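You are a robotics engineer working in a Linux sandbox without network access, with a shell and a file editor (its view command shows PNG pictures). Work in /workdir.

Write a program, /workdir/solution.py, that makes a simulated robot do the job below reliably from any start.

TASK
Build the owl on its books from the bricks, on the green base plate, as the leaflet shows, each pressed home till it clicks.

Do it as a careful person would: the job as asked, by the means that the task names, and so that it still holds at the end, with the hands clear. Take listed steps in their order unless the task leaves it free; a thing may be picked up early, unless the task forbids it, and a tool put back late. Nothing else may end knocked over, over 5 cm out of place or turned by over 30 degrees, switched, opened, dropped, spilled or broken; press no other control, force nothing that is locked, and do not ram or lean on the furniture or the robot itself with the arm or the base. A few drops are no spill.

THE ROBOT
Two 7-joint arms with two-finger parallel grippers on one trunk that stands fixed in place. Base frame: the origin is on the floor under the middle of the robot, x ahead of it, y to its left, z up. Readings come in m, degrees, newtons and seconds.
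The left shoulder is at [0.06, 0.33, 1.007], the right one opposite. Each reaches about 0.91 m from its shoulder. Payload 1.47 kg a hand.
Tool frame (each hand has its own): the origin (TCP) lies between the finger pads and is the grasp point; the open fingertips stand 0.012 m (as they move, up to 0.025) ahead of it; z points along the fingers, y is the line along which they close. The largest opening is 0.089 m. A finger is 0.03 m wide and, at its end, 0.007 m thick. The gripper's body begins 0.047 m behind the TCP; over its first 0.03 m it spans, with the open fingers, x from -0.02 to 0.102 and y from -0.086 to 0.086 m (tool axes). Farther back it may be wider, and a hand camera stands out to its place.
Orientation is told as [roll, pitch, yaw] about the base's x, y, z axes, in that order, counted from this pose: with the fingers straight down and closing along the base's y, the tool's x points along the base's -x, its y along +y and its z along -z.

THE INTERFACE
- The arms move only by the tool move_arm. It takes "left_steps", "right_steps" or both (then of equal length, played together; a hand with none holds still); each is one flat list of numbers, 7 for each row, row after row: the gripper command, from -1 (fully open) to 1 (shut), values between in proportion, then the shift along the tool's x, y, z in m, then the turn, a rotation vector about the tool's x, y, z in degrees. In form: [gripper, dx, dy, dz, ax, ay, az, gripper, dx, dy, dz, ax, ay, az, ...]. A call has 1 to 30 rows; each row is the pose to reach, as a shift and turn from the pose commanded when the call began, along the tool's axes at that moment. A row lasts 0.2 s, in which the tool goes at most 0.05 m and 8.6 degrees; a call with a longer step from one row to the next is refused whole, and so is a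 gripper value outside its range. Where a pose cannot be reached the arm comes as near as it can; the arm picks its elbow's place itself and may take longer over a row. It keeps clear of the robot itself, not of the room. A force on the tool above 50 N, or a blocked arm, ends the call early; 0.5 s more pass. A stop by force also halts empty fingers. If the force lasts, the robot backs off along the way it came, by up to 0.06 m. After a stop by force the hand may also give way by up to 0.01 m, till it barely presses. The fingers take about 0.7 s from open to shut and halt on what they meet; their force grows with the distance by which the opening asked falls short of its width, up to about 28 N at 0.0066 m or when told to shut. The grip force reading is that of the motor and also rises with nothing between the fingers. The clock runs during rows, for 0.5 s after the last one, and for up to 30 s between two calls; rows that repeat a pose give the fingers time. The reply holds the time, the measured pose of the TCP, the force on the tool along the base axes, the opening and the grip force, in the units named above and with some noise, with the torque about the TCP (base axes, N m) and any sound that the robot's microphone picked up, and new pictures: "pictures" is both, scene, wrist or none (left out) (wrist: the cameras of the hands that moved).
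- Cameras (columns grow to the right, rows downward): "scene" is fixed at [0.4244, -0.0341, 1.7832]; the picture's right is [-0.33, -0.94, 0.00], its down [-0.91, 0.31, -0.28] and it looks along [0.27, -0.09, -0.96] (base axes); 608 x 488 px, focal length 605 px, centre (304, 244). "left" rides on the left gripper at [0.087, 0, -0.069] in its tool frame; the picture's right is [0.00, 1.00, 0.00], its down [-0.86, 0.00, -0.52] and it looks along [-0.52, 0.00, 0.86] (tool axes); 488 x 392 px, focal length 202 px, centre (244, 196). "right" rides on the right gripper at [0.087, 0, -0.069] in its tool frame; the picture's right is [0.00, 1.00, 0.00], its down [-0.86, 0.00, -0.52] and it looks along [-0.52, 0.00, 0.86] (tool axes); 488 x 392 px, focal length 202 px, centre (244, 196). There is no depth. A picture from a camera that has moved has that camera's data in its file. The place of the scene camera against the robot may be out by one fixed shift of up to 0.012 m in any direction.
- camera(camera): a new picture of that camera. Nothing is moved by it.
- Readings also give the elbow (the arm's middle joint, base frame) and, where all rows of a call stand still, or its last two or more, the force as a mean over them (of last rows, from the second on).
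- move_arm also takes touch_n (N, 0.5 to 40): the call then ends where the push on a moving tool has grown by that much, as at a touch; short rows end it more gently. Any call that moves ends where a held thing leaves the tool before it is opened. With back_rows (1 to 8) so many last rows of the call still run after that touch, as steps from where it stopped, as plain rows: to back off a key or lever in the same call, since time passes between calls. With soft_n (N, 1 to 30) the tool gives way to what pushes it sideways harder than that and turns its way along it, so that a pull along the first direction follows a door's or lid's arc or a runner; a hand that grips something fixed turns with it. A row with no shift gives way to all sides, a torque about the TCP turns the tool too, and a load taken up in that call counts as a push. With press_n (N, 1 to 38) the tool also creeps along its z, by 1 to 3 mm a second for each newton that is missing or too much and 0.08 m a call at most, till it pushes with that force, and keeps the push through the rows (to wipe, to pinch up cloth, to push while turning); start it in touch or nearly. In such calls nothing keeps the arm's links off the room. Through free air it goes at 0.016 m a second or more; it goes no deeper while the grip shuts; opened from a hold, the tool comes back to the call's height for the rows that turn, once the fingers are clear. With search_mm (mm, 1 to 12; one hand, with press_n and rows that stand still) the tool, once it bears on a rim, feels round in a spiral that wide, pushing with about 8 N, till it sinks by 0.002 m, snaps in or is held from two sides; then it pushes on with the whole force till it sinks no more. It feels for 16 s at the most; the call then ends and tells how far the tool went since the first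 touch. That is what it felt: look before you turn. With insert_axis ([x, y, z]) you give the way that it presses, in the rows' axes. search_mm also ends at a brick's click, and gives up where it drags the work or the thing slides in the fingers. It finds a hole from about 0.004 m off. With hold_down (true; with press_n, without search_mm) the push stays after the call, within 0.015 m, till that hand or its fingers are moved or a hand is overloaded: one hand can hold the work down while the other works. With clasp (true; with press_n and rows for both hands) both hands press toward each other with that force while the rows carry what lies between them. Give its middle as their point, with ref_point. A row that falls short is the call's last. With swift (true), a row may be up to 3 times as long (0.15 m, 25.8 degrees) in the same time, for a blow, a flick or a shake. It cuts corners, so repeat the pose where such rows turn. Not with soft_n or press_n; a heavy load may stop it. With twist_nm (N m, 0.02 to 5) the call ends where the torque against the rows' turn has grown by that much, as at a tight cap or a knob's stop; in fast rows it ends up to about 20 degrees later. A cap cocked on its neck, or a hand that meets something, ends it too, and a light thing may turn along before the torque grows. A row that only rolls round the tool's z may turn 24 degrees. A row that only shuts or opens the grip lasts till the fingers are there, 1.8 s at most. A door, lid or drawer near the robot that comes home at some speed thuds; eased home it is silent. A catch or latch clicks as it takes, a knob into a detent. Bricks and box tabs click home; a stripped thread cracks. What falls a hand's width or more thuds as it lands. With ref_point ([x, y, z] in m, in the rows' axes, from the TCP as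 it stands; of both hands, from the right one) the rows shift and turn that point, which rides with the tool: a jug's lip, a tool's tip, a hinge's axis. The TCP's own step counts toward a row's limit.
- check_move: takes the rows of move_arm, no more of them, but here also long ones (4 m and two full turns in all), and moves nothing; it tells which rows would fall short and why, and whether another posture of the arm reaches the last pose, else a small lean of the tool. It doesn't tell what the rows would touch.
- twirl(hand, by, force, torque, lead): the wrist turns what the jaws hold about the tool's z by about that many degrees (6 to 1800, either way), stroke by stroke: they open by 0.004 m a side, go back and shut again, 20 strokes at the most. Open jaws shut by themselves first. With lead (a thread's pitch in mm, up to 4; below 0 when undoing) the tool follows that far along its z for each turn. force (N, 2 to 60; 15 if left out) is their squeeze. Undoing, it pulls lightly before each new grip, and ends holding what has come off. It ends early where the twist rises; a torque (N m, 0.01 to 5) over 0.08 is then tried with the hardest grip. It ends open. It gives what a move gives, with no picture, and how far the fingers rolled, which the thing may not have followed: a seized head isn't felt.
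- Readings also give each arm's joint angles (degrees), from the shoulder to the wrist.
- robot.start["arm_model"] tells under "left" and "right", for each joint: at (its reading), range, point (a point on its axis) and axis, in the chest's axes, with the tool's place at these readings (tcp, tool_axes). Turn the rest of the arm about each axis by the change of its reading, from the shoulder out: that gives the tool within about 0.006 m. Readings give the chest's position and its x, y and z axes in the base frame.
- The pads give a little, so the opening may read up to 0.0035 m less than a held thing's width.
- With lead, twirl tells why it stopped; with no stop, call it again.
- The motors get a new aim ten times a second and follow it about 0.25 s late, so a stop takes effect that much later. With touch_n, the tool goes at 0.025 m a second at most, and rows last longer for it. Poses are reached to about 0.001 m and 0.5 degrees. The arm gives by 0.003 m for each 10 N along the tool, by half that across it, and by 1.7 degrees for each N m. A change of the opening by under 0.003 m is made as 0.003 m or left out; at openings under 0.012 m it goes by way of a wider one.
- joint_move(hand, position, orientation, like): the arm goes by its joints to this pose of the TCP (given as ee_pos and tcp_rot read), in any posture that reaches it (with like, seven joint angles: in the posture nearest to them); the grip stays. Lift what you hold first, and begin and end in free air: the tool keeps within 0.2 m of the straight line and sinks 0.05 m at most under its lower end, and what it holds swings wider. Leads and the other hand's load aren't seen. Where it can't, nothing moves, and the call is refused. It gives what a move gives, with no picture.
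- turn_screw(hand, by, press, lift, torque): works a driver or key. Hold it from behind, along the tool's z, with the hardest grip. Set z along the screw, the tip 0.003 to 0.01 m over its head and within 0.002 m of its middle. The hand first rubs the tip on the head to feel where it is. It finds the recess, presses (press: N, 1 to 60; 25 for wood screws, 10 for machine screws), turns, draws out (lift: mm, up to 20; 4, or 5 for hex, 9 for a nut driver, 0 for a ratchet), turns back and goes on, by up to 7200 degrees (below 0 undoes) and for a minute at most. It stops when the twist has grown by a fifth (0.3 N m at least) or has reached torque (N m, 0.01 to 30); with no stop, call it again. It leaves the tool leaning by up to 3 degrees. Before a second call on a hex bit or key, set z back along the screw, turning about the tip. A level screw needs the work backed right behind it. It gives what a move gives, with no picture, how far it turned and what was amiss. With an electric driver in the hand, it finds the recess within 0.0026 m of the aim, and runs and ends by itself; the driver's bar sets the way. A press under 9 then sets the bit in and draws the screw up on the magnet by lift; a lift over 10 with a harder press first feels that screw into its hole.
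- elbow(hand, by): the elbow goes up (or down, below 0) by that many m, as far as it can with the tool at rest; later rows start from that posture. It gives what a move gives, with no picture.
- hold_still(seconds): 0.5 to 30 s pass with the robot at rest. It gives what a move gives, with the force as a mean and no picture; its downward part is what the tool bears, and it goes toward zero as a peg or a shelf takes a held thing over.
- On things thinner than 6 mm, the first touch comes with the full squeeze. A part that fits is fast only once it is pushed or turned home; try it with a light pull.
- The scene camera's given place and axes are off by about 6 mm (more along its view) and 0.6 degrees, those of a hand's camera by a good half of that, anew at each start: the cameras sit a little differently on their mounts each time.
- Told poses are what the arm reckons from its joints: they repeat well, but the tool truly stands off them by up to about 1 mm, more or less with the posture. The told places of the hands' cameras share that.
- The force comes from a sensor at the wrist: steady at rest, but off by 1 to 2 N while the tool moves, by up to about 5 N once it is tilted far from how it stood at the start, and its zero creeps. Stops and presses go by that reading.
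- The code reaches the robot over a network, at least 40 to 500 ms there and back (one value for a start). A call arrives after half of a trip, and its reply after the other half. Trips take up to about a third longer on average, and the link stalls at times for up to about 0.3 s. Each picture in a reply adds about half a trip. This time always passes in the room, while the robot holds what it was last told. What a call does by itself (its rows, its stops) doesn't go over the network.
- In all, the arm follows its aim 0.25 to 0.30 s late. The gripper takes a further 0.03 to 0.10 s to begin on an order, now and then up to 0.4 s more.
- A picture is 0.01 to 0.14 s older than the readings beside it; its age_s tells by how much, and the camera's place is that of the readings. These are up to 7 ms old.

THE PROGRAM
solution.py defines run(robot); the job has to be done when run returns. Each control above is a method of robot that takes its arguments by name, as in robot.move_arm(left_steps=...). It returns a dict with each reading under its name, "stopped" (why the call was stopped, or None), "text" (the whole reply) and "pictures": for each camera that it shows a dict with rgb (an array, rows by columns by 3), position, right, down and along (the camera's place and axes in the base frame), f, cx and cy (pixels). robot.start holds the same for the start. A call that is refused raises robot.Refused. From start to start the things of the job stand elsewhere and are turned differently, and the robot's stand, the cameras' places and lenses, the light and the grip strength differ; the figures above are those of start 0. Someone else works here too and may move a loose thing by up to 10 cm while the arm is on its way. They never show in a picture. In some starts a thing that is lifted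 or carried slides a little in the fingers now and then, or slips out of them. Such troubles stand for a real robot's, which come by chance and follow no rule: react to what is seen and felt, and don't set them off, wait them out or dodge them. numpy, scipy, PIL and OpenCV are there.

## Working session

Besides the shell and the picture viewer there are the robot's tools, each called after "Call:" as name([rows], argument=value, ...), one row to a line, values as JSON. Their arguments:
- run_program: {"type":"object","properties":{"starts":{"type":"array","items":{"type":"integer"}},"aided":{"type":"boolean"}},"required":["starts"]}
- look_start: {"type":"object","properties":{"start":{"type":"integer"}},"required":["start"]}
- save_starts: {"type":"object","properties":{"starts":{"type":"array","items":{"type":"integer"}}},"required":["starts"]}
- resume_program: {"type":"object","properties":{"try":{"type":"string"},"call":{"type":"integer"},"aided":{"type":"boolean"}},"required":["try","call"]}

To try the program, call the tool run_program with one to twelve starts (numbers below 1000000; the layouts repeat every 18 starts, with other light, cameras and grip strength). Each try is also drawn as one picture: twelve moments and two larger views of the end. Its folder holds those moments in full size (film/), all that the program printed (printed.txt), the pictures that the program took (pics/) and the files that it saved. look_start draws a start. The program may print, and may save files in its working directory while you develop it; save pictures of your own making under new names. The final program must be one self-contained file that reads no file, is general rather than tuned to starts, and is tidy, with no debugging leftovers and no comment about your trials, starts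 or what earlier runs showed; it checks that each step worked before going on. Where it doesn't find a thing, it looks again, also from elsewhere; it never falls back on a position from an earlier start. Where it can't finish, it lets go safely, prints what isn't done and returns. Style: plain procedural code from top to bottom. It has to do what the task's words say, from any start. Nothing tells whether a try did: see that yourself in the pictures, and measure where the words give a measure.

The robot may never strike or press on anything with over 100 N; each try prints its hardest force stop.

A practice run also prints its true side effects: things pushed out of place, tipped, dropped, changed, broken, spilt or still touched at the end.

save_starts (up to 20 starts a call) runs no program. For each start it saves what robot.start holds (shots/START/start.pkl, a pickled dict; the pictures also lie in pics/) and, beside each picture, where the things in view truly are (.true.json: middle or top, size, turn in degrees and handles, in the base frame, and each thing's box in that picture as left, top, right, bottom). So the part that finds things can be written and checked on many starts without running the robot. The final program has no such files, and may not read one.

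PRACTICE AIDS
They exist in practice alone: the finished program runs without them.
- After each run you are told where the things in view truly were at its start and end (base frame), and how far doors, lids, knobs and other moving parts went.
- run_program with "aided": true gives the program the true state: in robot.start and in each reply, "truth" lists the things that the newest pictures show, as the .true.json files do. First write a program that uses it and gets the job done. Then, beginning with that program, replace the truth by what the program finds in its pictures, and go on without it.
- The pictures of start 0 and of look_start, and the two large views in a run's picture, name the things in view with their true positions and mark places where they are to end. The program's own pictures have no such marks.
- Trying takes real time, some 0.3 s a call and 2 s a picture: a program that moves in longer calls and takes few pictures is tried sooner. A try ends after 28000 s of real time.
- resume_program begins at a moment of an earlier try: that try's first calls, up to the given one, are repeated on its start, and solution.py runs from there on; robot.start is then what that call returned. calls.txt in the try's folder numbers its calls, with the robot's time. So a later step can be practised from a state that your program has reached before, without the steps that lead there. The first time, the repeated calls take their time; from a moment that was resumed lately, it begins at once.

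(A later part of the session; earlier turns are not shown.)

```bash
cd /workdir; wc -l dev/*.py; cat dev/p1_model.py dev/p3_arm.py
```

```text
     5 dev/build_exp.py
    55 dev/collect.py
    59 dev/exp1.py
    77 dev/exp2.py
    66 dev/hook.py
    40 dev/lib0.py
    12 dev/mont.py
   194 dev/p1_model.py
   192 dev/p2_fit.py
   177 dev/p3_arm.py
    76 dev/p4_see.py
   249 dev/p5_find.py
   223 dev/p6_plan.py
   423 dev/p7_act.py
    14 dev/sub.py
    32 dev/util.py
  1894 total
"""Builds the leaflet's brick owl on the green base plate.

Things are found by drawing their models into the hand cameras' pictures and fitting the drawings.
Poses are 4x4 matrices in the base frame; lengths are in metres and angles in degrees.
"""
from functools import lru_cache
from itertools import islice, product
from types import SimpleNamespace

import cv2
import numpy as np
from scipy import sparse
from scipy.spatial import ConvexHull
from scipy.spatial.transform import Rotation

# ---------------------------------------------------------------- the bricks and the leaflet

MM = 0.001
PITCH, BRICK, PLATE = 0.016, 0.0192, 0.0064
STUD_HEIGHT, STUD_RADIUS, BORE_RADIUS = 0.00425, 0.0046, 0.0029
SIDE_PLAY, SLOPE_LIP = 0.0003, 0.0034
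TRAY_HALF = np.array([0.153, 0.440])
TRAY_FLOOR, RIM_HEIGHT = 0.005, 0.007

# Hue, half its range, and the weakest and strongest chroma, with the tray as white.
COLOURS = {"red": (0, 15, 0.12, 2), "orange": (23, 11, 0.4, 2), "yellow": (46, 13, 0.25, 2),
           "brown": (28, 17, 0.0, 0.53), "green": (120, 60, 0.1, 2), "blue": (230, 35, 0.13, 2)}

# A table's usual height, for the first look, and the points on each half of the tray that a hand looks at.
TABLE_HEIGHT = 0.75
VIEWPOINTS = ((0.05, 0.2), (0.05, 0.36), (-0.06, 0.41))

# Colour, shape, studs along the part's x and y, height. A slope falls toward its +x.
KINDS = {
    "base plate": ("green", "box", 8, 6, PLATE),
    "blue 2x3 brick": ("blue", "box", 3, 2, BRICK),
    "red 2x4 brick": ("red", "box", 4, 2, BRICK),
    "orange 1x3 plate": ("orange", "box", 1, 3, PLATE),
    "orange 2x3 plate": ("orange", "box", 2, 3, PLATE),
    "brown 2x2 plate": ("brown", "box", 2, 2, PLATE),
    "brown 2x4 plate": ("brown", "box", 4, 2, PLATE),
    "brown 2x2 brick": ("brown", "box", 2, 2, BRICK),
    "brown 2x4 brick": ("brown", "box", 4, 2, BRICK),
    "brown slope": ("brown", "slope", 2, 2, BRICK),
    "brown round brick": ("brown", "round", 1, 1, BRICK),
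    "white 2x2 brick": ("white", "box", 2, 2, BRICK),
    "yellow round brick": ("yellow", "round", 2, 2, BRICK),
}

# Leaflet steps 2 to 12, one layer each: kind, middle (in studs from the base plate's middle), turn.
# The owl faces the base plate's -y.
LAYERS = [
    [("blue 2x3 brick", -1.5, 0, 0), ("blue 2x3 brick", 1.5, 0, 0)],
    [("red 2x4 brick", 0, 0, 0)],
    [("brown 2x2 plate", 0, 0, 0), ("orange 1x3 plate", -1.5, -0.5, 0), ("orange 1x3 plate", 1.5, -0.5, 0)],
    [("brown 2x4 brick", 0, 0, 0)],
    [("white 2x2 brick", 0, 0, 0), ("brown 2x2 brick", -2, 0, 0), ("brown 2x2 brick", 2, 0, 0)],
    [("white 2x2 brick", 0, 0, 0), ("brown slope", -2, 0, 180), ("brown slope", 2, 0, 0)],
    [("orange 2x3 plate", 0, -0.5, 0)],
    [("brown 2x4 plate", 0, 0, 0)],
    [("yellow round brick", -1, 0, 0), ("yellow round brick", 1, 0, 0)],
    [("brown 2x4 plate", 0, 0, 0)],
    [("brown round brick", -1.5, -0.5, 0), ("brown round brick", 1.5, -0.5, 0)],
]

# ---------------------------------------------------------------- the robot

HANDS = ("left", "right")
SIDE = {"left": 1, "right": -1}
SHOULDER = {hand: np.array([0.06, 0.33 * SIDE[hand], 1.007]) for hand in HANDS}
POINTING_DOWN = np.diag([-1.0, 1.0, -1.0])
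CAMERA_ON_TOOL = np.array([0.087, 0.0, -0.069])
FULL_OPENING = 0.0888
TIP_ROOM = 0.0009
CLEAR_SLIDE = 0.0013
WRIST_TO_TCP, WRIST_OFFSET, LONGEST_STRETCH = 0.247, 0.076, 0.64
UP = np.array([0.0, 0.0, 1.0])


# ---------------------------------------------------------------- geometry

def wrap(angle, period=360.0):
    return (angle + period / 2) % period - period / 2


def frame(position=(0, 0, 0), axes=np.eye(3)):
    pose = np.eye(4)
    pose[:3, :3], pose[:3, 3] = axes, position
    return pose


def shift(x=0.0, y=0.0, z=0.0):
    return frame((x, y, z))


def turn(x=0.0, y=0.0, z=0.0):
    """The pose that turns by this rotation vector."""
    return frame(axes=cv2.Rodrigues(np.radians([float(x), float(y), float(z)]))[0])


def inverse(pose):
    return frame(-pose[:3, :3].T @ pose[:3, 3], pose[:3, :3].T)


def apply(pose, points):
    return np.asarray(points) @ pose[:3, :3].T + pose[:3, 3]


def direction(vector):
    return np.degrees(np.arctan2(vector[1], vector[0]))


def turn_of(pose):
    return Rotation.from_matrix(pose[:3, :3]).as_rotvec(degrees=True)


def apart(a, b):
    """Level distance between two poses."""
    return np.linalg.norm(a[:2, 3] - b[:2, 3])


def tip_length(opening):
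    """How far the fingertips stand ahead of the TCP: the fingers swing on 55 mm links."""
    return np.sqrt(0.055 ** 2 - (0.0355 - (FULL_OPENING - opening) / 2) ** 2) - 0.030


def convex_model(points, studs=(), groups=()):
    """A convex body with studs on it. Studs of one group are taken to look alike."""
    points = np.array(points, float)
    planes = np.unique(ConvexHull(points).equations.round(7) + 0.0, axis=0)
    faces = []
    for plane in planes:
        corners = np.flatnonzero(np.abs(points @ plane[:3] + plane[3]) < 1e-6)
        spokes = points[corners] - points[corners].mean(axis=0)
        angles = np.arctan2(spokes @ np.cross(plane[:3], spokes[0]), spokes @ spokes[0])
        faces.append(corners[np.argsort(angles)])
    studs = np.reshape(studs, (-1, 3))
    rim = [(STUD_RADIUS * np.cos(a), STUD_RADIUS * np.sin(a), STUD_HEIGHT) for a in np.arange(8) * np.pi / 4]
    shades = [130 if n[2] > 0.9 else 95 if n[2] > 0.1 else 40 + 35 * abs(n[0]) + 70 * abs(n[2]) for n in planes]
    shades += [65, 65, 65, 150, 10, 70] * len(set(groups))
    return {"points": points, "planes": planes, "faces": faces, "studs": studs, "groups": np.array(groups),
            "shades": shades, "outline": np.vstack([points, (studs[:, None] + rim).reshape(-1, 3)])}


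def half_size(kind):
    return np.array(KINDS[kind][2:4]) * PITCH / 2 - SIDE_PLAY


@lru_cache(maxsize=None)
def model_of(kind):
    """A part's model; its origin is the middle of its underside."""
    _, shape, nx, ny, height = KINDS[kind]
    a, b = half_size(kind)
    cells = list(product(range(1 if shape == "slope" else nx), range(ny)))
    if shape == "round":
        points = [(a * np.cos(t), a * np.sin(t), z) for t in np.arange(24) * np.pi / 12 for z in (0, height)]
    elif shape == "slope":
        points = [(x, y, z) for x, z in ((-a, 0), (a, 0), (a, SLOPE_LIP), (0, height), (-a, height)) for y in (-b, b)]
    else:
        points = list(product((-a, a), (-b, b), (0, height)))
    studs = [((i - (nx - 1) / 2) * PITCH, (j - (ny - 1) / 2) * PITCH, height) for i, j in cells]
    groups = [i // 2 * 3 + j // 2 if kind == "base plate" else 0 for i, j in cells]
    return convex_model(points, studs, groups)


def symmetry(kind):
    """The smallest turn about its upright axis after which a part is the same again."""
    _, shape, nx, ny, _ = KINDS[kind]
    if shape == "slope":
        return 360
    if shape == "round" and nx == 1:
        return 15
    return 90 if nx == ny else 180


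# Pad, tip and shank of the finger on the tool's +y side, from the middle of the pad's front edge.
FINGER_BLOCKS = [((-0.014, 0.014), (0.0, 0.002), (-0.037, -0.0024)),
                 ((-0.016, 0.016), (0.002, 0.0067), (-0.0197, -0.003)),
                 ((-0.016, 0.016), (0.002, 0.0076), (-0.037, -0.0197))]
FINGER_MODELS = [convex_model(list(product(*block))) for block in FINGER_BLOCKS]


def finger_items(tool, opening):
    poses = [tool @ turn(z=side) @ shift(0, opening / 2, tip_length(opening)) for side in (0, 180)]
    return [(FINGER_MODELS[block], pose) for pose in poses for block in (1, 2, 0)]


def leaflet_seats():
    """Each part's kind and its pose on the base plate, in the order of building."""
    seats, height = [], PLATE
    for layer in LAYERS:
        seats += [(kind, shift(u * PITCH, v * PITCH, height) @ turn(z=yaw)) for kind, u, v, yaw in layer]
        height += KINDS[layer[0][0]][4]
    return seats


# ---------------------------------------------------------------- moving the arms

def tool_axes(heading, lean=0.0):
    """heading points to the camera's side of the hand; lean tips the fingers toward that side."""
    return (turn(z=heading + 180) @ turn(y=lean))[:3, :3] @ POINTING_DOWN


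def heading_of(tool):
    return direction([-tool[1, 1], tool[0, 1]])


def lean_of(tool):
    return np.degrees(np.arcsin(np.clip(tool[2, 0], -1, 1)))


def shoulder_to_wrist(hand, tool):
    return tool[:3, 3] - WRIST_TO_TCP * tool[:3, 2] - SHOULDER[hand]


def twist(hand, tool):
    """About how far the last joint stands from the middle of its range."""
    return wrap(heading_of(tool) - direction(shoulder_to_wrist(hand, tool)))


def stretch(hand, tool):
    """The distance that upper arm and forearm have to span."""
    span = shoulder_to_wrist(hand, tool) @ tool[:3, :3]
    return np.hypot(span[2], np.hypot(span[0], span[1]) - WRIST_OFFSET)


def reaches(hand, tool, spare=0.0):
    return 0.2 < stretch(hand, tool) < LONGEST_STRETCH - spare and abs(twist(hand, tool)) < 145 - 500 * spare


def tool_pose(job, hand):
    axes = Rotation.from_euler("xyz", job.readings[hand + "_tcp_rot"], degrees=True).as_matrix()
    return frame(job.readings[hand + "_ee_pos"] + job.height_error[hand] * UP, axes @ POINTING_DOWN)


def play(job, hand, poses, **options):
    """Leads the tool through these poses, a row for each; returns why it stopped early, or None."""
    steps = [inverse(tool_pose(job, hand)) @ pose for pose in poses]
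    rows = [[1 - 2 * job.opening[hand] / FULL_OPENING, *step[:3, 3], *turn_of(step)] for step in steps]
    job.readings = job.robot.move_arm(**{hand + "_steps": np.ravel(rows).tolist()}, **options)
    job.clicks += "click" in str(job.readings.get("heard"))
    return job.readings["stopped"]


def line(start, end, step):
    """Poses on the straight way from start to end."""
    swing = turn_of(inverse(start) @ end)
    way = end[:3, 3] - start[:3, 3]
    count = int(max(np.linalg.norm(way) / step, np.linalg.norm(swing) / 7)) + 1
    return [shift(*way * share) @ start @ turn(*swing * share) for share in np.arange(1, count + 1) / count]


def follow(job, hand, poses, **options):
    for first in range(0, len(poses), 26):
        rows = poses[first:first + 26]
        stopped = play(job, hand, (line(tool_pose(job, hand), rows[0], 0.04) + rows[1:] + rows[-1:] * 2)[:30], **options)
        if stopped:
            return stopped
    return None


def glide(job, hand, target, step=0.015, **options):
    return follow(job, hand, line(tool_pose(job, hand), target, step), **options)


def settle(job, hand, target, times=1):
    """Takes out the small error that is left after a move."""
    for _ in range(times):
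        if 0.35 * MM < np.linalg.norm((tool_pose(job, hand) - target)[:3, 3]) < 0.008:
            play(job, hand, [target] * 2)


def set_opening(job, hand, opening):
    """Moves the fingers and returns the opening that they come to."""
    job.opening[hand] = min(opening, FULL_OPENING)
    play(job, hand, [tool_pose(job, hand)] * 3)
    return job.readings[hand + "_width"]


def feel_down(job, hand, depth, force=2.5):
    """Goes straight down by depth at most; tells whether the hand met something."""
    return bool(glide(job, hand, shift(z=-depth) @ tool_pose(job, hand), 0.0025, touch_n=force))


def rise(job, hand, height):
    return glide(job, hand, shift(z=height) @ tool_pose(job, hand), 0.012)


def push(job, hand, force, poses, **options):
    """Pushes straight down with this force while the tool goes through the poses."""
    return play(job, hand, poses, press_n=force, insert_axis=(-tool_pose(job, hand)[2, :3]).tolist(), **options)


@lru_cache(maxsize=None)
def hand_blocks(width, gap=0.0):
    """The low and the high corners of boxes that hold the hand while each finger closes by gap to this width."""
    inner, outer, tip = width / 2, width / 2 + gap, tip_length(width)
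    body = max(outer + 0.046, 0.068)
    blocks = [((-0.016, inner, tip - 0.037), (0.016, outer + 0.007, tip)),
              ((-0.016, -outer - 0.007, tip - 0.037), (0.016, -inner, tip)),
              ((-0.016, inner, tip - 0.037), (0.016, outer + 0.014, tip - 0.008)),
              ((-0.016, -outer - 0.014, tip - 0.037), (0.016, -inner, tip - 0.008)),
              ((-0.023, -outer - 0.035, -0.047), (0.023, outer + 0.035, tip - 0.032)),
              ((-0.027, -body, -0.11), (0.027, body, -0.043)),
              ((0.0, -0.06, -0.11), (0.107, 0.06, -0.043)),
              ((0.0, -0.06, -0.13), (0.12, 0.06, -0.06)),
              ((-0.05, -0.065, -0.22), (0.065, 0.065, -0.075))]
    return np.array(blocks).transpose(1, 0, 2)


@lru_cache(maxsize=None)
def hand_points(width):
    """Points all over the hand, in the tool's axes."""
    return np.array([point for corners in zip(*hand_blocks(width)) for point in product(*np.linspace(*corners, 4).T)])


def backdrop(job, points):
    """How high the leaflet and its neighbours behind the tray may reach at these points."""
    return job.tray[2, 3] + np.minimum(2 * (apply(inverse(job.tray), points)[:, 0] - TRAY_HALF[0] - 0.035), 0.3)


def lift_needed(job, points):
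    """How far these points have to rise to pass over the loose parts, the owl and the leaflet."""
    floor = job.tray[2, 3]
    heights = np.maximum(backdrop(job, points), floor + 0.036)
    for kind, seat in job.built[-1:]:
        near = np.linalg.norm(points[:, :2] - job.base[:2, 3], axis=1) < 0.085
        heights[near] = np.maximum(heights[near], floor + seat[2, 3] + KINDS[kind][4] + 0.018)
    return np.max(heights - points[:, 2])


def travel(job, hand, target, load=()):
    """Goes up, across as low as is safe, and down to target. load holds points of a carried part, in tool axes."""
    start = tool_pose(job, hand)
    bulk = np.vstack([hand_points(job.opening[hand] or job.readings[hand + "_width"]), np.reshape(load, (-1, 3))])
    last_joint = job.readings[hand + "_joint angles"][6] * SIDE[hand]
    ends = np.array([[*pose[:3, 3], direction(shoulder_to_wrist(hand, pose)) + turned, lean_of(pose)] for pose, turned in
                     ((start, last_joint + wrap(twist(hand, start) - last_joint)), (target, twist(hand, target)))])
    change = ends[1] - ends[0]
    count = int(max(np.linalg.norm(change[:3]) / 0.03, np.linalg.norm(change[3:]) / 6.5)) + 2
    way = [frame(row[:3], tool_axes(*row[3:])) for row in np.linspace(*ends, count)]
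    safe = np.array([pose[2, 3] + lift_needed(job, apply(pose, bulk)) for pose in way])
    if not len(load):
        safe = np.maximum(safe, [pose[2, 3] for pose in way])
    safe = np.max([safe, np.r_[safe[1:], 0], np.r_[0, safe[:-1]]], axis=0)
    safe = np.minimum(np.maximum.accumulate(safe), np.maximum.accumulate(safe[::-1])[::-1])
    poses = [start]
    for pose in [shift(z=height - pose[2, 3]) @ pose for pose, height in zip(way, safe)] + [target]:
        leg = line(poses[-1], pose, 0.04)
        poses += leg + leg[-1:] * int(pose[2, 3] > poses[-1][2, 3] + 0.02)
    return follow(job, hand, poses[1:])


def park(job, hand):
    rest = frame([0.3, 0.6 * SIDE[hand], 1.08], tool_axes(50 * SIDE[hand]))
    for _ in range(3):
        if np.linalg.norm((tool_pose(job, hand) - rest)[:3, 3]) > 0.02:
            travel(job, hand, rest)


def other(hand):
    return HANDS[hand == "left"]


def go_to(job, hand, target, load=()):
    """Travels with the other arm out of the way; tells whether the tool got there."""
    park(job, other(hand))
    job.working = hand
    stopped = travel(job, hand, target, load)
    error = inverse(tool_pose(job, hand)) @ target
    return not stopped and np.linalg.norm(error[:3, 3]) < 0.01 and np.linalg.norm(turn_of(error)) < 5
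```

```bash
cd /workdir; cat dev/p7_act.py
```

```text
# ---------------------------------------------------------------- looking around

class Unfinished(Exception):
    """The job can't go on."""


def view_pose(job, hand, point, away, swing=0, load=()):
    """A safe pose from which the hand's camera sees the point at about this distance, ahead of the fingers."""
    for lean in range(12, 49, 6):
        axes = tool_axes(direction(point - SHOULDER[hand]) + swing, lean)
        tool = frame(point - axes @ (CAMERA_ON_TOOL + away * np.array([-0.24, 0, 0.97])), axes)
        bulk = np.vstack([hand_points(FULL_OPENING), np.reshape(load, (-1, 3))])
        tool = shift(z=max(lift_needed(job, apply(tool, bulk)), 0)) @ tool
        if stretch(hand, tool) < LONGEST_STRETCH:
            break
    return tool


def nearer_hand(point):
    return HANDS[int(point[1] < 0)]


def open_wide(job, hand):
    """Has the fingers open during the next move."""
    job.opening[hand] = FULL_OPENING


def overviews(job):
    """Views of the whole table: the scene camera's, then the hands' from high up."""
    yield make_view(job.robot.camera(camera="scene")["pictures"]["scene"])
    for hand, y in product(HANDS, (0.15, -0.1)):
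        go_to(job, hand, frame([0.45, y * SIDE[hand], 1.1], tool_axes(-15 * SIDE[hand], 35)))
        yield look(job, hand)


def find_workplace(job):
    """Finds the tray and the base plate roughly."""
    for hand in HANDS:
        park(job, hand)
    for view in overviews(job):
        for patch in green_patches(view, TABLE_HEIGHT)[:3]:
            tray, share = find_tray([view], frame(patch[:3, 3]), 0.13, range(-45, 46), 0.003)
            if share > 0.25:
                job.tray, job.base = tray, patch
                return
    raise Unfinished("the tray with the base plate wasn't found")


def survey(job):
    """Has both hands look the tray over, to set their cameras right and to find base plate, rim and parts."""
    views = []
    for hand in HANDS:
        shots = []
        for point, away in [(job.base[:3, 3], 0.24)] + [(apply(job.tray, [x, y * SIDE[hand], 0]), 0.28) for x, y in VIEWPOINTS]:
            go_to(job, hand, view_pose(job, hand, point, away))
            shots.append((job.robot.camera(camera=hand)["pictures"][hand], tool_pose(job, hand)))
        job.correction[hand] = shift(*np.median([camera_correction(*shot) for shot in shots], axis=0))
        views.append([hand_view(picture, job.correction[hand], tool, FULL_OPENING) for picture, tool in shots])
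    views = [view for pair in zip(*views) for view in pair]
    heights = [job.base[2, 3] for view in views[:2] if search_base(job, view)]
    if not heights:
        find_base_again(job, nearer_hand(job.base[:3, 3]))
    job.tray[2, 3] = job.base[2, 3] = np.mean(heights or job.base[2, 3])
    job.base = job.base @ turn(z=180 * (job.base[0, 1] < 0))
    job.tray, _ = find_tray(views, job.tray, 0.048, np.arange(-2.4, 2.5, 0.2), 0.0015)
    for view in views:
        scan(job, view, view["camera"][:3, 3], 0.28)


def feel_tray(job):
    """Has each hand touch the tray near the base plate, for its exact height."""
    heights = {}
    for hand in HANDS[::-1]:
        for spot in free_spots(job, hand, job.base)[:60:20]:
            job.opening[hand] = 0.02
            above = frame(spot + (tip_length(0.02) + 0.028) * UP, tool_axes(direction(spot - SHOULDER[hand])))
            met = go_to(job, hand, above) and feel_down(job, hand, 0.034, 2)
            height = tool_pose(job, hand)[2, 3] - tip_length(job.readings[hand + "_width"])
            if met and abs(height - spot[2]) < 0.004:
                heights[hand] = height
                break
    if heights:
        job.tray[2, 3] = job.base[2, 3] = np.mean(list(heights.values()))
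        job.height_error.update({hand: job.tray[2, 3] - height for hand, height in heights.items()})


def find_base_again(job, hand, load=()):
    for away, swing in ((0.26, 0), (0.3, 50), (0.3, -50), (0.38, 0)):
        go_to(job, hand, view_pose(job, hand, job.base[:3, 3], away, swing, load), load)
        if search_base(job, look(job, hand)):
            return
    raise Unfinished("the base plate wasn't found")


def spare_parts(job, kind):
    """The loose parts of a kind, those that stand upright and near the owl first."""
    parts = [part for part in job.loose if part["kind"] == kind]
    return sorted(parts, key=lambda part: apart(part["pose"], job.base) - part["pose"][2, 2])


def look_for(job, kind, near):
    """Looks around, from a point outward, till a part of this kind turns up."""
    points = [apply(job.tray, [x, y * side, 0]) for x, y in VIEWPOINTS + ((-0.05, 0.05), (0.05, 0.48)) for side in (1, -1)]
    points = [near] + sorted(points, key=lambda point: np.linalg.norm(point - near))
    doubtful = sorted((part for part in job.loose if kind in part["votes"]),
                      key=lambda part: part["votes"][kind] / max(part["votes"].values()), reverse=True)
    stops = [(near, 0.24, 0)] + [(part["pose"][:3, 3] + [0.06, 0, 0], 0.17, 0) for part in doubtful[:2]]
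    for point, away, swing in stops + [(point, 0.25, swing) for swing in (35, -35) for point in points]:
        hand = nearer_hand(point)
        open_wide(job, hand)
        go_to(job, hand, view_pose(job, hand, np.append(point[:2], job.tray[2, 3]), away, swing))
        view = look(job, hand)
        scan(job, view, view["camera"][:3, 3], 0.28)
        if spare_parts(job, kind):
            return
    raise Unfinished(f"no {kind} was found")


# ---------------------------------------------------------------- handling parts

def inspect(job, part, planner):
    """Looks at a part from close above; returns it as it lies now and the planner's plan for it, or two Nones."""
    plan = planner(part)
    middle = middle_of(part["kind"], part["pose"])
    hand = plan["hand"] if plan else nearer_hand(middle)
    tool = plan["poses"][0] @ inverse(plan["hold"]) if plan else view_pose(job, hand, middle + [0.05, 0, 0], 0.17)
    open_wide(job, hand)
    lift = max(lift_needed(job, apply(tool, hand_points(FULL_OPENING))), 0)
    wide = {"width": FULL_OPENING, "gap": 0.0}
    if plan and clearance(job, shift(z=0.03) @ tool, wide, obstacles(job, part["pose"])) > 0.004:
        lift = 0.03
    go_to(job, hand, shift(z=lift) @ tool)
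    seen = [new for new in scan(job, look(job, hand), middle, 0.085) if new["kind"] == part["kind"] and distance(new, part) < 0.02]
    plan = planner(seen[0]) if seen else None
    return (seen[0], plan) if plan else (None, None)


def holds(job, plan):
    return abs(job.readings[plan["hand"] + "_width"] - plan["width"]) < 0.003


def let_go(job, plan):
    set_opening(job, plan["hand"], max(plan["width"], job.readings[plan["hand"] + "_width"]) + 2 * plan["gap"])
    rise(job, plan["hand"], 0.04)


def take_hold(job, kind, plan):
    """Closes the fingers on the part; tells whether they hold it. For a plate they first feel for the ground."""
    hand, tool = plan["hand"], plan["poses"][0] @ inverse(plan["hold"])
    opening = plan["width"] + 2 * plan["gap"]
    above = shift(z=0.028) @ tool
    job.opening[hand] = opening
    if apart(tool_pose(job, hand), above) > 0.02 or np.linalg.norm(turn_of(inverse(above) @ tool_pose(job, hand))) > 12:
        if not go_to(job, hand, above):
            return False
    glide(job, hand, above)
    settle(job, hand, above)
    growth = (tip_length(plan["width"]) - tip_length(opening)) * -tool[2, 2]
    if KINDS[kind][4] == PLATE:
        met = feel_down(job, hand, 0.028 + growth + 0.005)
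        landed = tool_pose(job, hand)[2, 3] + growth + (0.0004 if plan["by_studs"] else TIP_ROOM) - tool[2, 3]
        tool = shift(z=landed) @ tool
        arrived = met and abs(landed) < 0.003
    else:
        feel_down(job, hand, 0.028, 4)
        arrived = tool_pose(job, hand)[2, 3] - tool[2, 3] < 0.003
    if arrived:
        settle(job, hand, tool, 2 if KINDS[kind][4] == PLATE else 0)
        set_opening(job, hand, 0.0)
    if not (arrived and holds(job, plan)):
        let_go(job, plan)
        return False
    error = (inverse(tool_pose(job, hand)) @ tool)[:3, 3]
    plan["hold"] = shift(error[0], 0, error[2]) @ plan["hold"]
    return True


def load_of(kind, plan):
    return apply(plan["hold"], model_of(kind)["outline"])


def check_hold(job, view, kind, plan):
    """Measures how the part sits in the fingers and notes it in the plan; returns how far it has slid and tipped.

    A slide along the line of sight hardly shows, so a clear slide is taken to have gone straight down.
    """
    tool, pose = view["tool"], view["tool"] @ plan["hold"]
    middle = middle_of(kind, pose)
    sight = (middle - view["camera"][:3, 3]) @ tool[:3, :3]
    pivot = frame(middle, tool[:3, :3]) @ turn(y=direction(sight[::-2]))
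    clues = clues_in(view)
    tipped = {angle: pivot @ turn(y=angle) @ inverse(pivot) @ pose for angle in range(-30, 31, 6)}
    results = {angle: agreement(view, clues, kind, guess, 18) for angle, guess in tipped.items()}
    angle = max(results, key=lambda angle: results[angle][0] * (1 - abs(angle) / 200))
    guess = shift(*pivot[:3, 0] * (pivot[:3, 0] @ (results[angle][2] - middle))) @ tipped[angle]
    fits = [(*fit(view, [(model_of(kind), start)], pivot, [3, 0.4, 0, 0, 4, 0], rounds=8), start) for start in (pose, guess)]
    motion, _, start = fits[int(fits[1][1] > fits[0][1] + 0.04)]
    seen = motion @ start
    if KINDS[kind][1:3] == ("round", 2):
        seen = fit(view, [(model_of(kind), seen)], seen, [0, 0, 0, 0, 0, 5])[0] @ seen
    slid = pivot[:3, 0] @ (middle_of(kind, seen) - middle)
    plan["sight"] = pivot[:3, 2] / pivot[2, 2]
    if abs(slid) > CLEAR_SLIDE:
        seen = shift(*slid * (UP / pivot[2, 0] - pivot[:3, 0])) @ seen
        plan["slid"] = True
    plan["hold"] = inverse(tool) @ seen
    return slid, turn_of(inverse(tool) @ seen @ inverse(pose) @ tool)[1]


def set_down(job, kind, plan, pose):
    """Lowers the held part to pose till it rests, and lets go."""
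    hand = plan["hand"]
    feel_down(job, hand, tool_pose(job, hand)[2, 3] - (pose @ inverse(plan["hold"]))[2, 3] + 0.006)
    let_go(job, plan)


def carry_aside(job, kind, plan, pose):
    """Carries the held part to pose on the tray and leaves it there."""
    go_to(job, plan["hand"], shift(z=0.03) @ pose @ inverse(plan["hold"]), load_of(kind, plan))
    if holds(job, plan):
        set_down(job, kind, plan, pose)
        job.loose.append({"kind": kind, "pose": pose, "votes": {kind: 1.5}})
    else:
        note_loss(job, plan["hand"])


def note_loss(job, hand):
    job.fumbles += 1
    job.last_seen = tool_pose(job, hand)[:3, 3]
    open_wide(job, hand)


def fetch(job, part, planner):
    """Picks a part up as the planner has it; returns the plan, or None if the hand stays empty."""
    job.last_seen = part["pose"][:3, 3]
    part, plan = inspect(job, part, planner)
    if plan is None or not take_hold(job, part["kind"], plan):
        return None
    job.loose = [known for known in job.loose if known is not part]
    return plan


def sight_seat(job, view, kind, seat, plan):
    """Measures where the owl stands, by the parts around the seat; tells whether it is about where it was."""
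    view = without(view, [(model_of(kind), view["tool"] @ plan["hold"])])
    earlier = job.base
    motion, match = fit(view, owl_items(job, view, seat[2, 3] - 0.03), job.base @ seat, [3, 3, 0, 0, 0, 2], 8)
    job.base = motion @ job.base
    if match > 0.15 and green_overlap(job, view) > 0.75:
        return True
    job.base = earlier
    return False


def bearing_studs(job, kind, seat):
    """The places of those of a part's studs that stand over a stud of the layer below."""
    below = np.vstack([apply(pose, model_of(name)["studs"]) for name, pose in [("base plate", np.eye(4))] + job.built])
    return [stud for stud in apply(seat, model_of(kind)["studs"])
            if np.linalg.norm(below - stud + KINDS[kind][4] * UP, axis=1).min() < MM]


def land(job, seat, plan, goal):
    """Lowers the held part onto the studs, a little away from its neighbours; tells whether it came down to them."""
    hand = plan["hand"]
    beside = [pose[0, 3] for _, pose in job.built if abs(pose[2, 3] - seat[2, 3]) < MM]
    away = job.base[:3, 0] * (np.sign(seat[0, 3] - beside[0]) if beside else 0)
    target = goal @ inverse(plan["hold"])
    for margin in (0.0025, 0.0055):
        high, low = (shift(*margin * away + height * UP) @ target for height in (0.028, 0.009))
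        glide(job, hand, high)
        if not glide(job, hand, low, 0.005, touch_n=3):
            settle(job, hand, low)
            met = feel_down(job, hand, 0.012, 2)
            excess = tool_pose(job, hand)[2, 3] - target[2, 3] - 0.0038
            if met and abs(excess) < 0.005:
                if plan.pop("slid", False):
                    plan["hold"] = inverse(target) @ shift(*-excess * plan["sight"]) @ goal
                return True
        rise(job, hand, high[2, 3] - tool_pose(job, hand)[2, 3])
    return False


def press_in(job, hand, target, radius, limit):
    """Stirs the held part lightly till the studs catch it, then pushes ever harder till it clicks."""
    start, clicks = tool_pose(job, hand), job.clicks
    way = complex(*(target - start)[:2, 3])
    rows = np.arange(1, 26)
    stir = way * np.minimum(rows / 4, 1) + radius * np.sin(np.pi * rows / 25) * np.exp(2j * np.pi * rows / 7)
    push(job, hand, 4, [shift(point.real, point.imag) @ start for point in stir])
    for share in (0.55, 0.8, 1.0, 1.0):
        if job.clicks > clicks or tool_pose(job, hand)[2, 3] < target[2, 3] - 0.002:
            break
        push(job, hand, share * limit, [tool_pose(job, hand)] * 6, soft_n=1)
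    ease_off(job, hand)


def ease_off(job, hand):
    push(job, hand, 1, [tool_pose(job, hand)] * 8, soft_n=1)


def seat_part(job, kind, seat, plan):
    """Carries the held part to its seat, presses it in and lets go; tells whether it was left there."""
    hand = plan["hand"]
    aim = inverse(job.base) @ plan["poses"][1]
    studs = len(bearing_studs(job, kind, seat))
    for _ in range(4):
        above = shift(z=0.03) @ job.base @ aim @ inverse(plan["hold"])
        back = shift(*-0.03 * tool_axes(heading_of(above))[:, 0]) @ above
        go_to(job, hand, back if reaches(hand, back) else above, load_of(kind, plan))
        if not holds(job, plan):
            note_loss(job, hand)
            return False
        view = look(job, hand)
        check_hold(job, view, kind, plan)
        if not sight_seat(job, view, kind, seat, plan):
            find_base_again(job, hand, load_of(kind, plan))
        elif land(job, seat, plan, job.base @ aim):
            target, clicks = job.base @ aim @ inverse(plan["hold"]), job.clicks
            for radius in (0.003, 0.0045, 0.006)[:3 if studs < 4 else 2]:
                press_in(job, hand, target, radius, min(6 + 3 * studs, 24))
                if job.clicks > clicks or tool_pose(job, hand)[2, 3] < target[2, 3] + 0.0015:
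                    break
            job.base = shift(*(tool_pose(job, hand) - target)[:2, 3]) @ job.base
            let_go(job, plan)
            return True
    raise Unfinished(f"the {kind} doesn't go onto its seat")


def press_from_above(job, kind, seat):
    """Presses on the studs of a part with the shut fingers, over the studs that bear it, till it clicks."""
    spot = job.base @ frame(np.mean(bearing_studs(job, kind, seat), axis=0) + (STUD_HEIGHT + MM) * UP)
    choices = []
    for heading, lean in product((0, 90, 180, 270), (0, 8, 16, 24, 32)):
        axes = tool_axes(direction(spot[:, 0]) + heading, lean)
        tool = frame(spot[:3, 3] + 0.015 * axes[2, 0] * UP, axes) @ shift(z=-tip_length(0))
        choices.append({"hold": inverse(tool) @ spot, "width": 0.0, "gap": 0.0, "cost": lean / 4 + 2 * (heading % 180 == 0)})
    plan = cheapest(job, choices, [([spot], obstacles(job, spot))], [job.working]) or \
        cheapest(job, choices, [([spot], obstacles(job, spot))])
    if plan is None:
        return
    hand, clicks = plan["hand"], job.clicks
    job.opening[hand] = 0.0
    if go_to(job, hand, shift(z=0.012) @ spot @ inverse(plan["hold"])) and feel_down(job, hand, 0.02):
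        for force in (10, 20, 29, 38, 38):
            if job.clicks == clicks:
                push(job, hand, force, [tool_pose(job, hand)] * 7, soft_n=1)
        ease_off(job, hand)
    rise(job, hand, 0.03)


def add_part(job, kind, seat):
    for attempt in range(12):
        if not spare_parts(job, kind):
            look_for(job, kind, job.last_seen)
        plan = fetch(job, spare_parts(job, kind)[0], lambda part: plan_move(job, part, seat, attempt > 3))
        clicks = job.clicks
        if plan and not plan["seats"]:
            carry_aside(job, kind, plan, plan["poses"][1])
        elif plan and seat_part(job, kind, seat, plan):
            job.built.append((kind, seat))
            if job.clicks == clicks:
                press_from_above(job, kind, seat)
            if job.clicks > clicks:
                return
            raise Unfinished(f"the {kind} didn't click")
    raise Unfinished(f"the {kind} couldn't be brought to its seat")


def move_aside(job, parts):
    for part in parts:
        plan = fetch(job, known_as(job, part) or part, lambda seen: plan_shuffle(job, seen))
        if plan:
            carry_aside(job, part["kind"], plan, plan["poses"][1])


def arrange_site(job):
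    """Draws the base plate into the reach of both arms, and clears away parts that the owl would hem in."""
    site = best_site(job)
    if site is not job.base:
        job.base_way = line(job.base, site, 0.02)
        move_aside(job, in_the_way(job, job.base_way))
        job.base_way = []
        draw_base(job, site)
    move_aside(job, [part for part in job.loose if gets_hemmed_in(job, part)])


def draw_base(job, site):
    kind, seat = job.built[-1]
    hand = nearer_hand(job.base[:3, 3])
    open_wide(job, hand)
    find_base_again(job, hand)
    plan = plan_base_move(job, site)
    if plan and take_hold(job, kind, plan):
        hand = plan["hand"]
        rise(job, hand, 0.002)
        glide(job, hand, shift(z=0.002) @ plan["poses"][1] @ inverse(plan["hold"]), 0.005, touch_n=8)
        job.base = shift(*(tool_pose(job, hand) @ plan["hold"] - plan["poses"][1])[:2, 3]) @ site
        set_down(job, kind, plan, job.base @ seat)
        open_wide(job, hand)
        find_base_again(job, hand)


def run(robot):
    job = SimpleNamespace(robot=robot, readings=robot.start, opening=dict.fromkeys(HANDS, FULL_OPENING),
                          correction=dict.fromkeys(HANDS, np.eye(4)), tray=shift(1.5, 0, TABLE_HEIGHT), base=None,
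                          height_error=dict.fromkeys(HANDS, 0.0), base_way=[], built=[], loose=[], last_seen=None, working=None, clicks=0, fumbles=0)
    seats = leaflet_seats()
    try:
        find_workplace(job)
        survey(job)
        feel_tray(job)
        job.last_seen, arranged = job.base[:3, 3], None
        for kind, seat in seats:
            if job.built and (arranged is None or apart(arranged, job.base) > 0.025):
                arrange_site(job)
                arranged = job.base
            add_part(job, kind, seat)
    except (Unfinished, robot.Refused) as trouble:
        print(f"Not finished: {trouble}. Still to go on: {', '.join(kind for kind, _ in seats[len(job.built):])}.")
    for hand in HANDS:
        park(job, hand)
```

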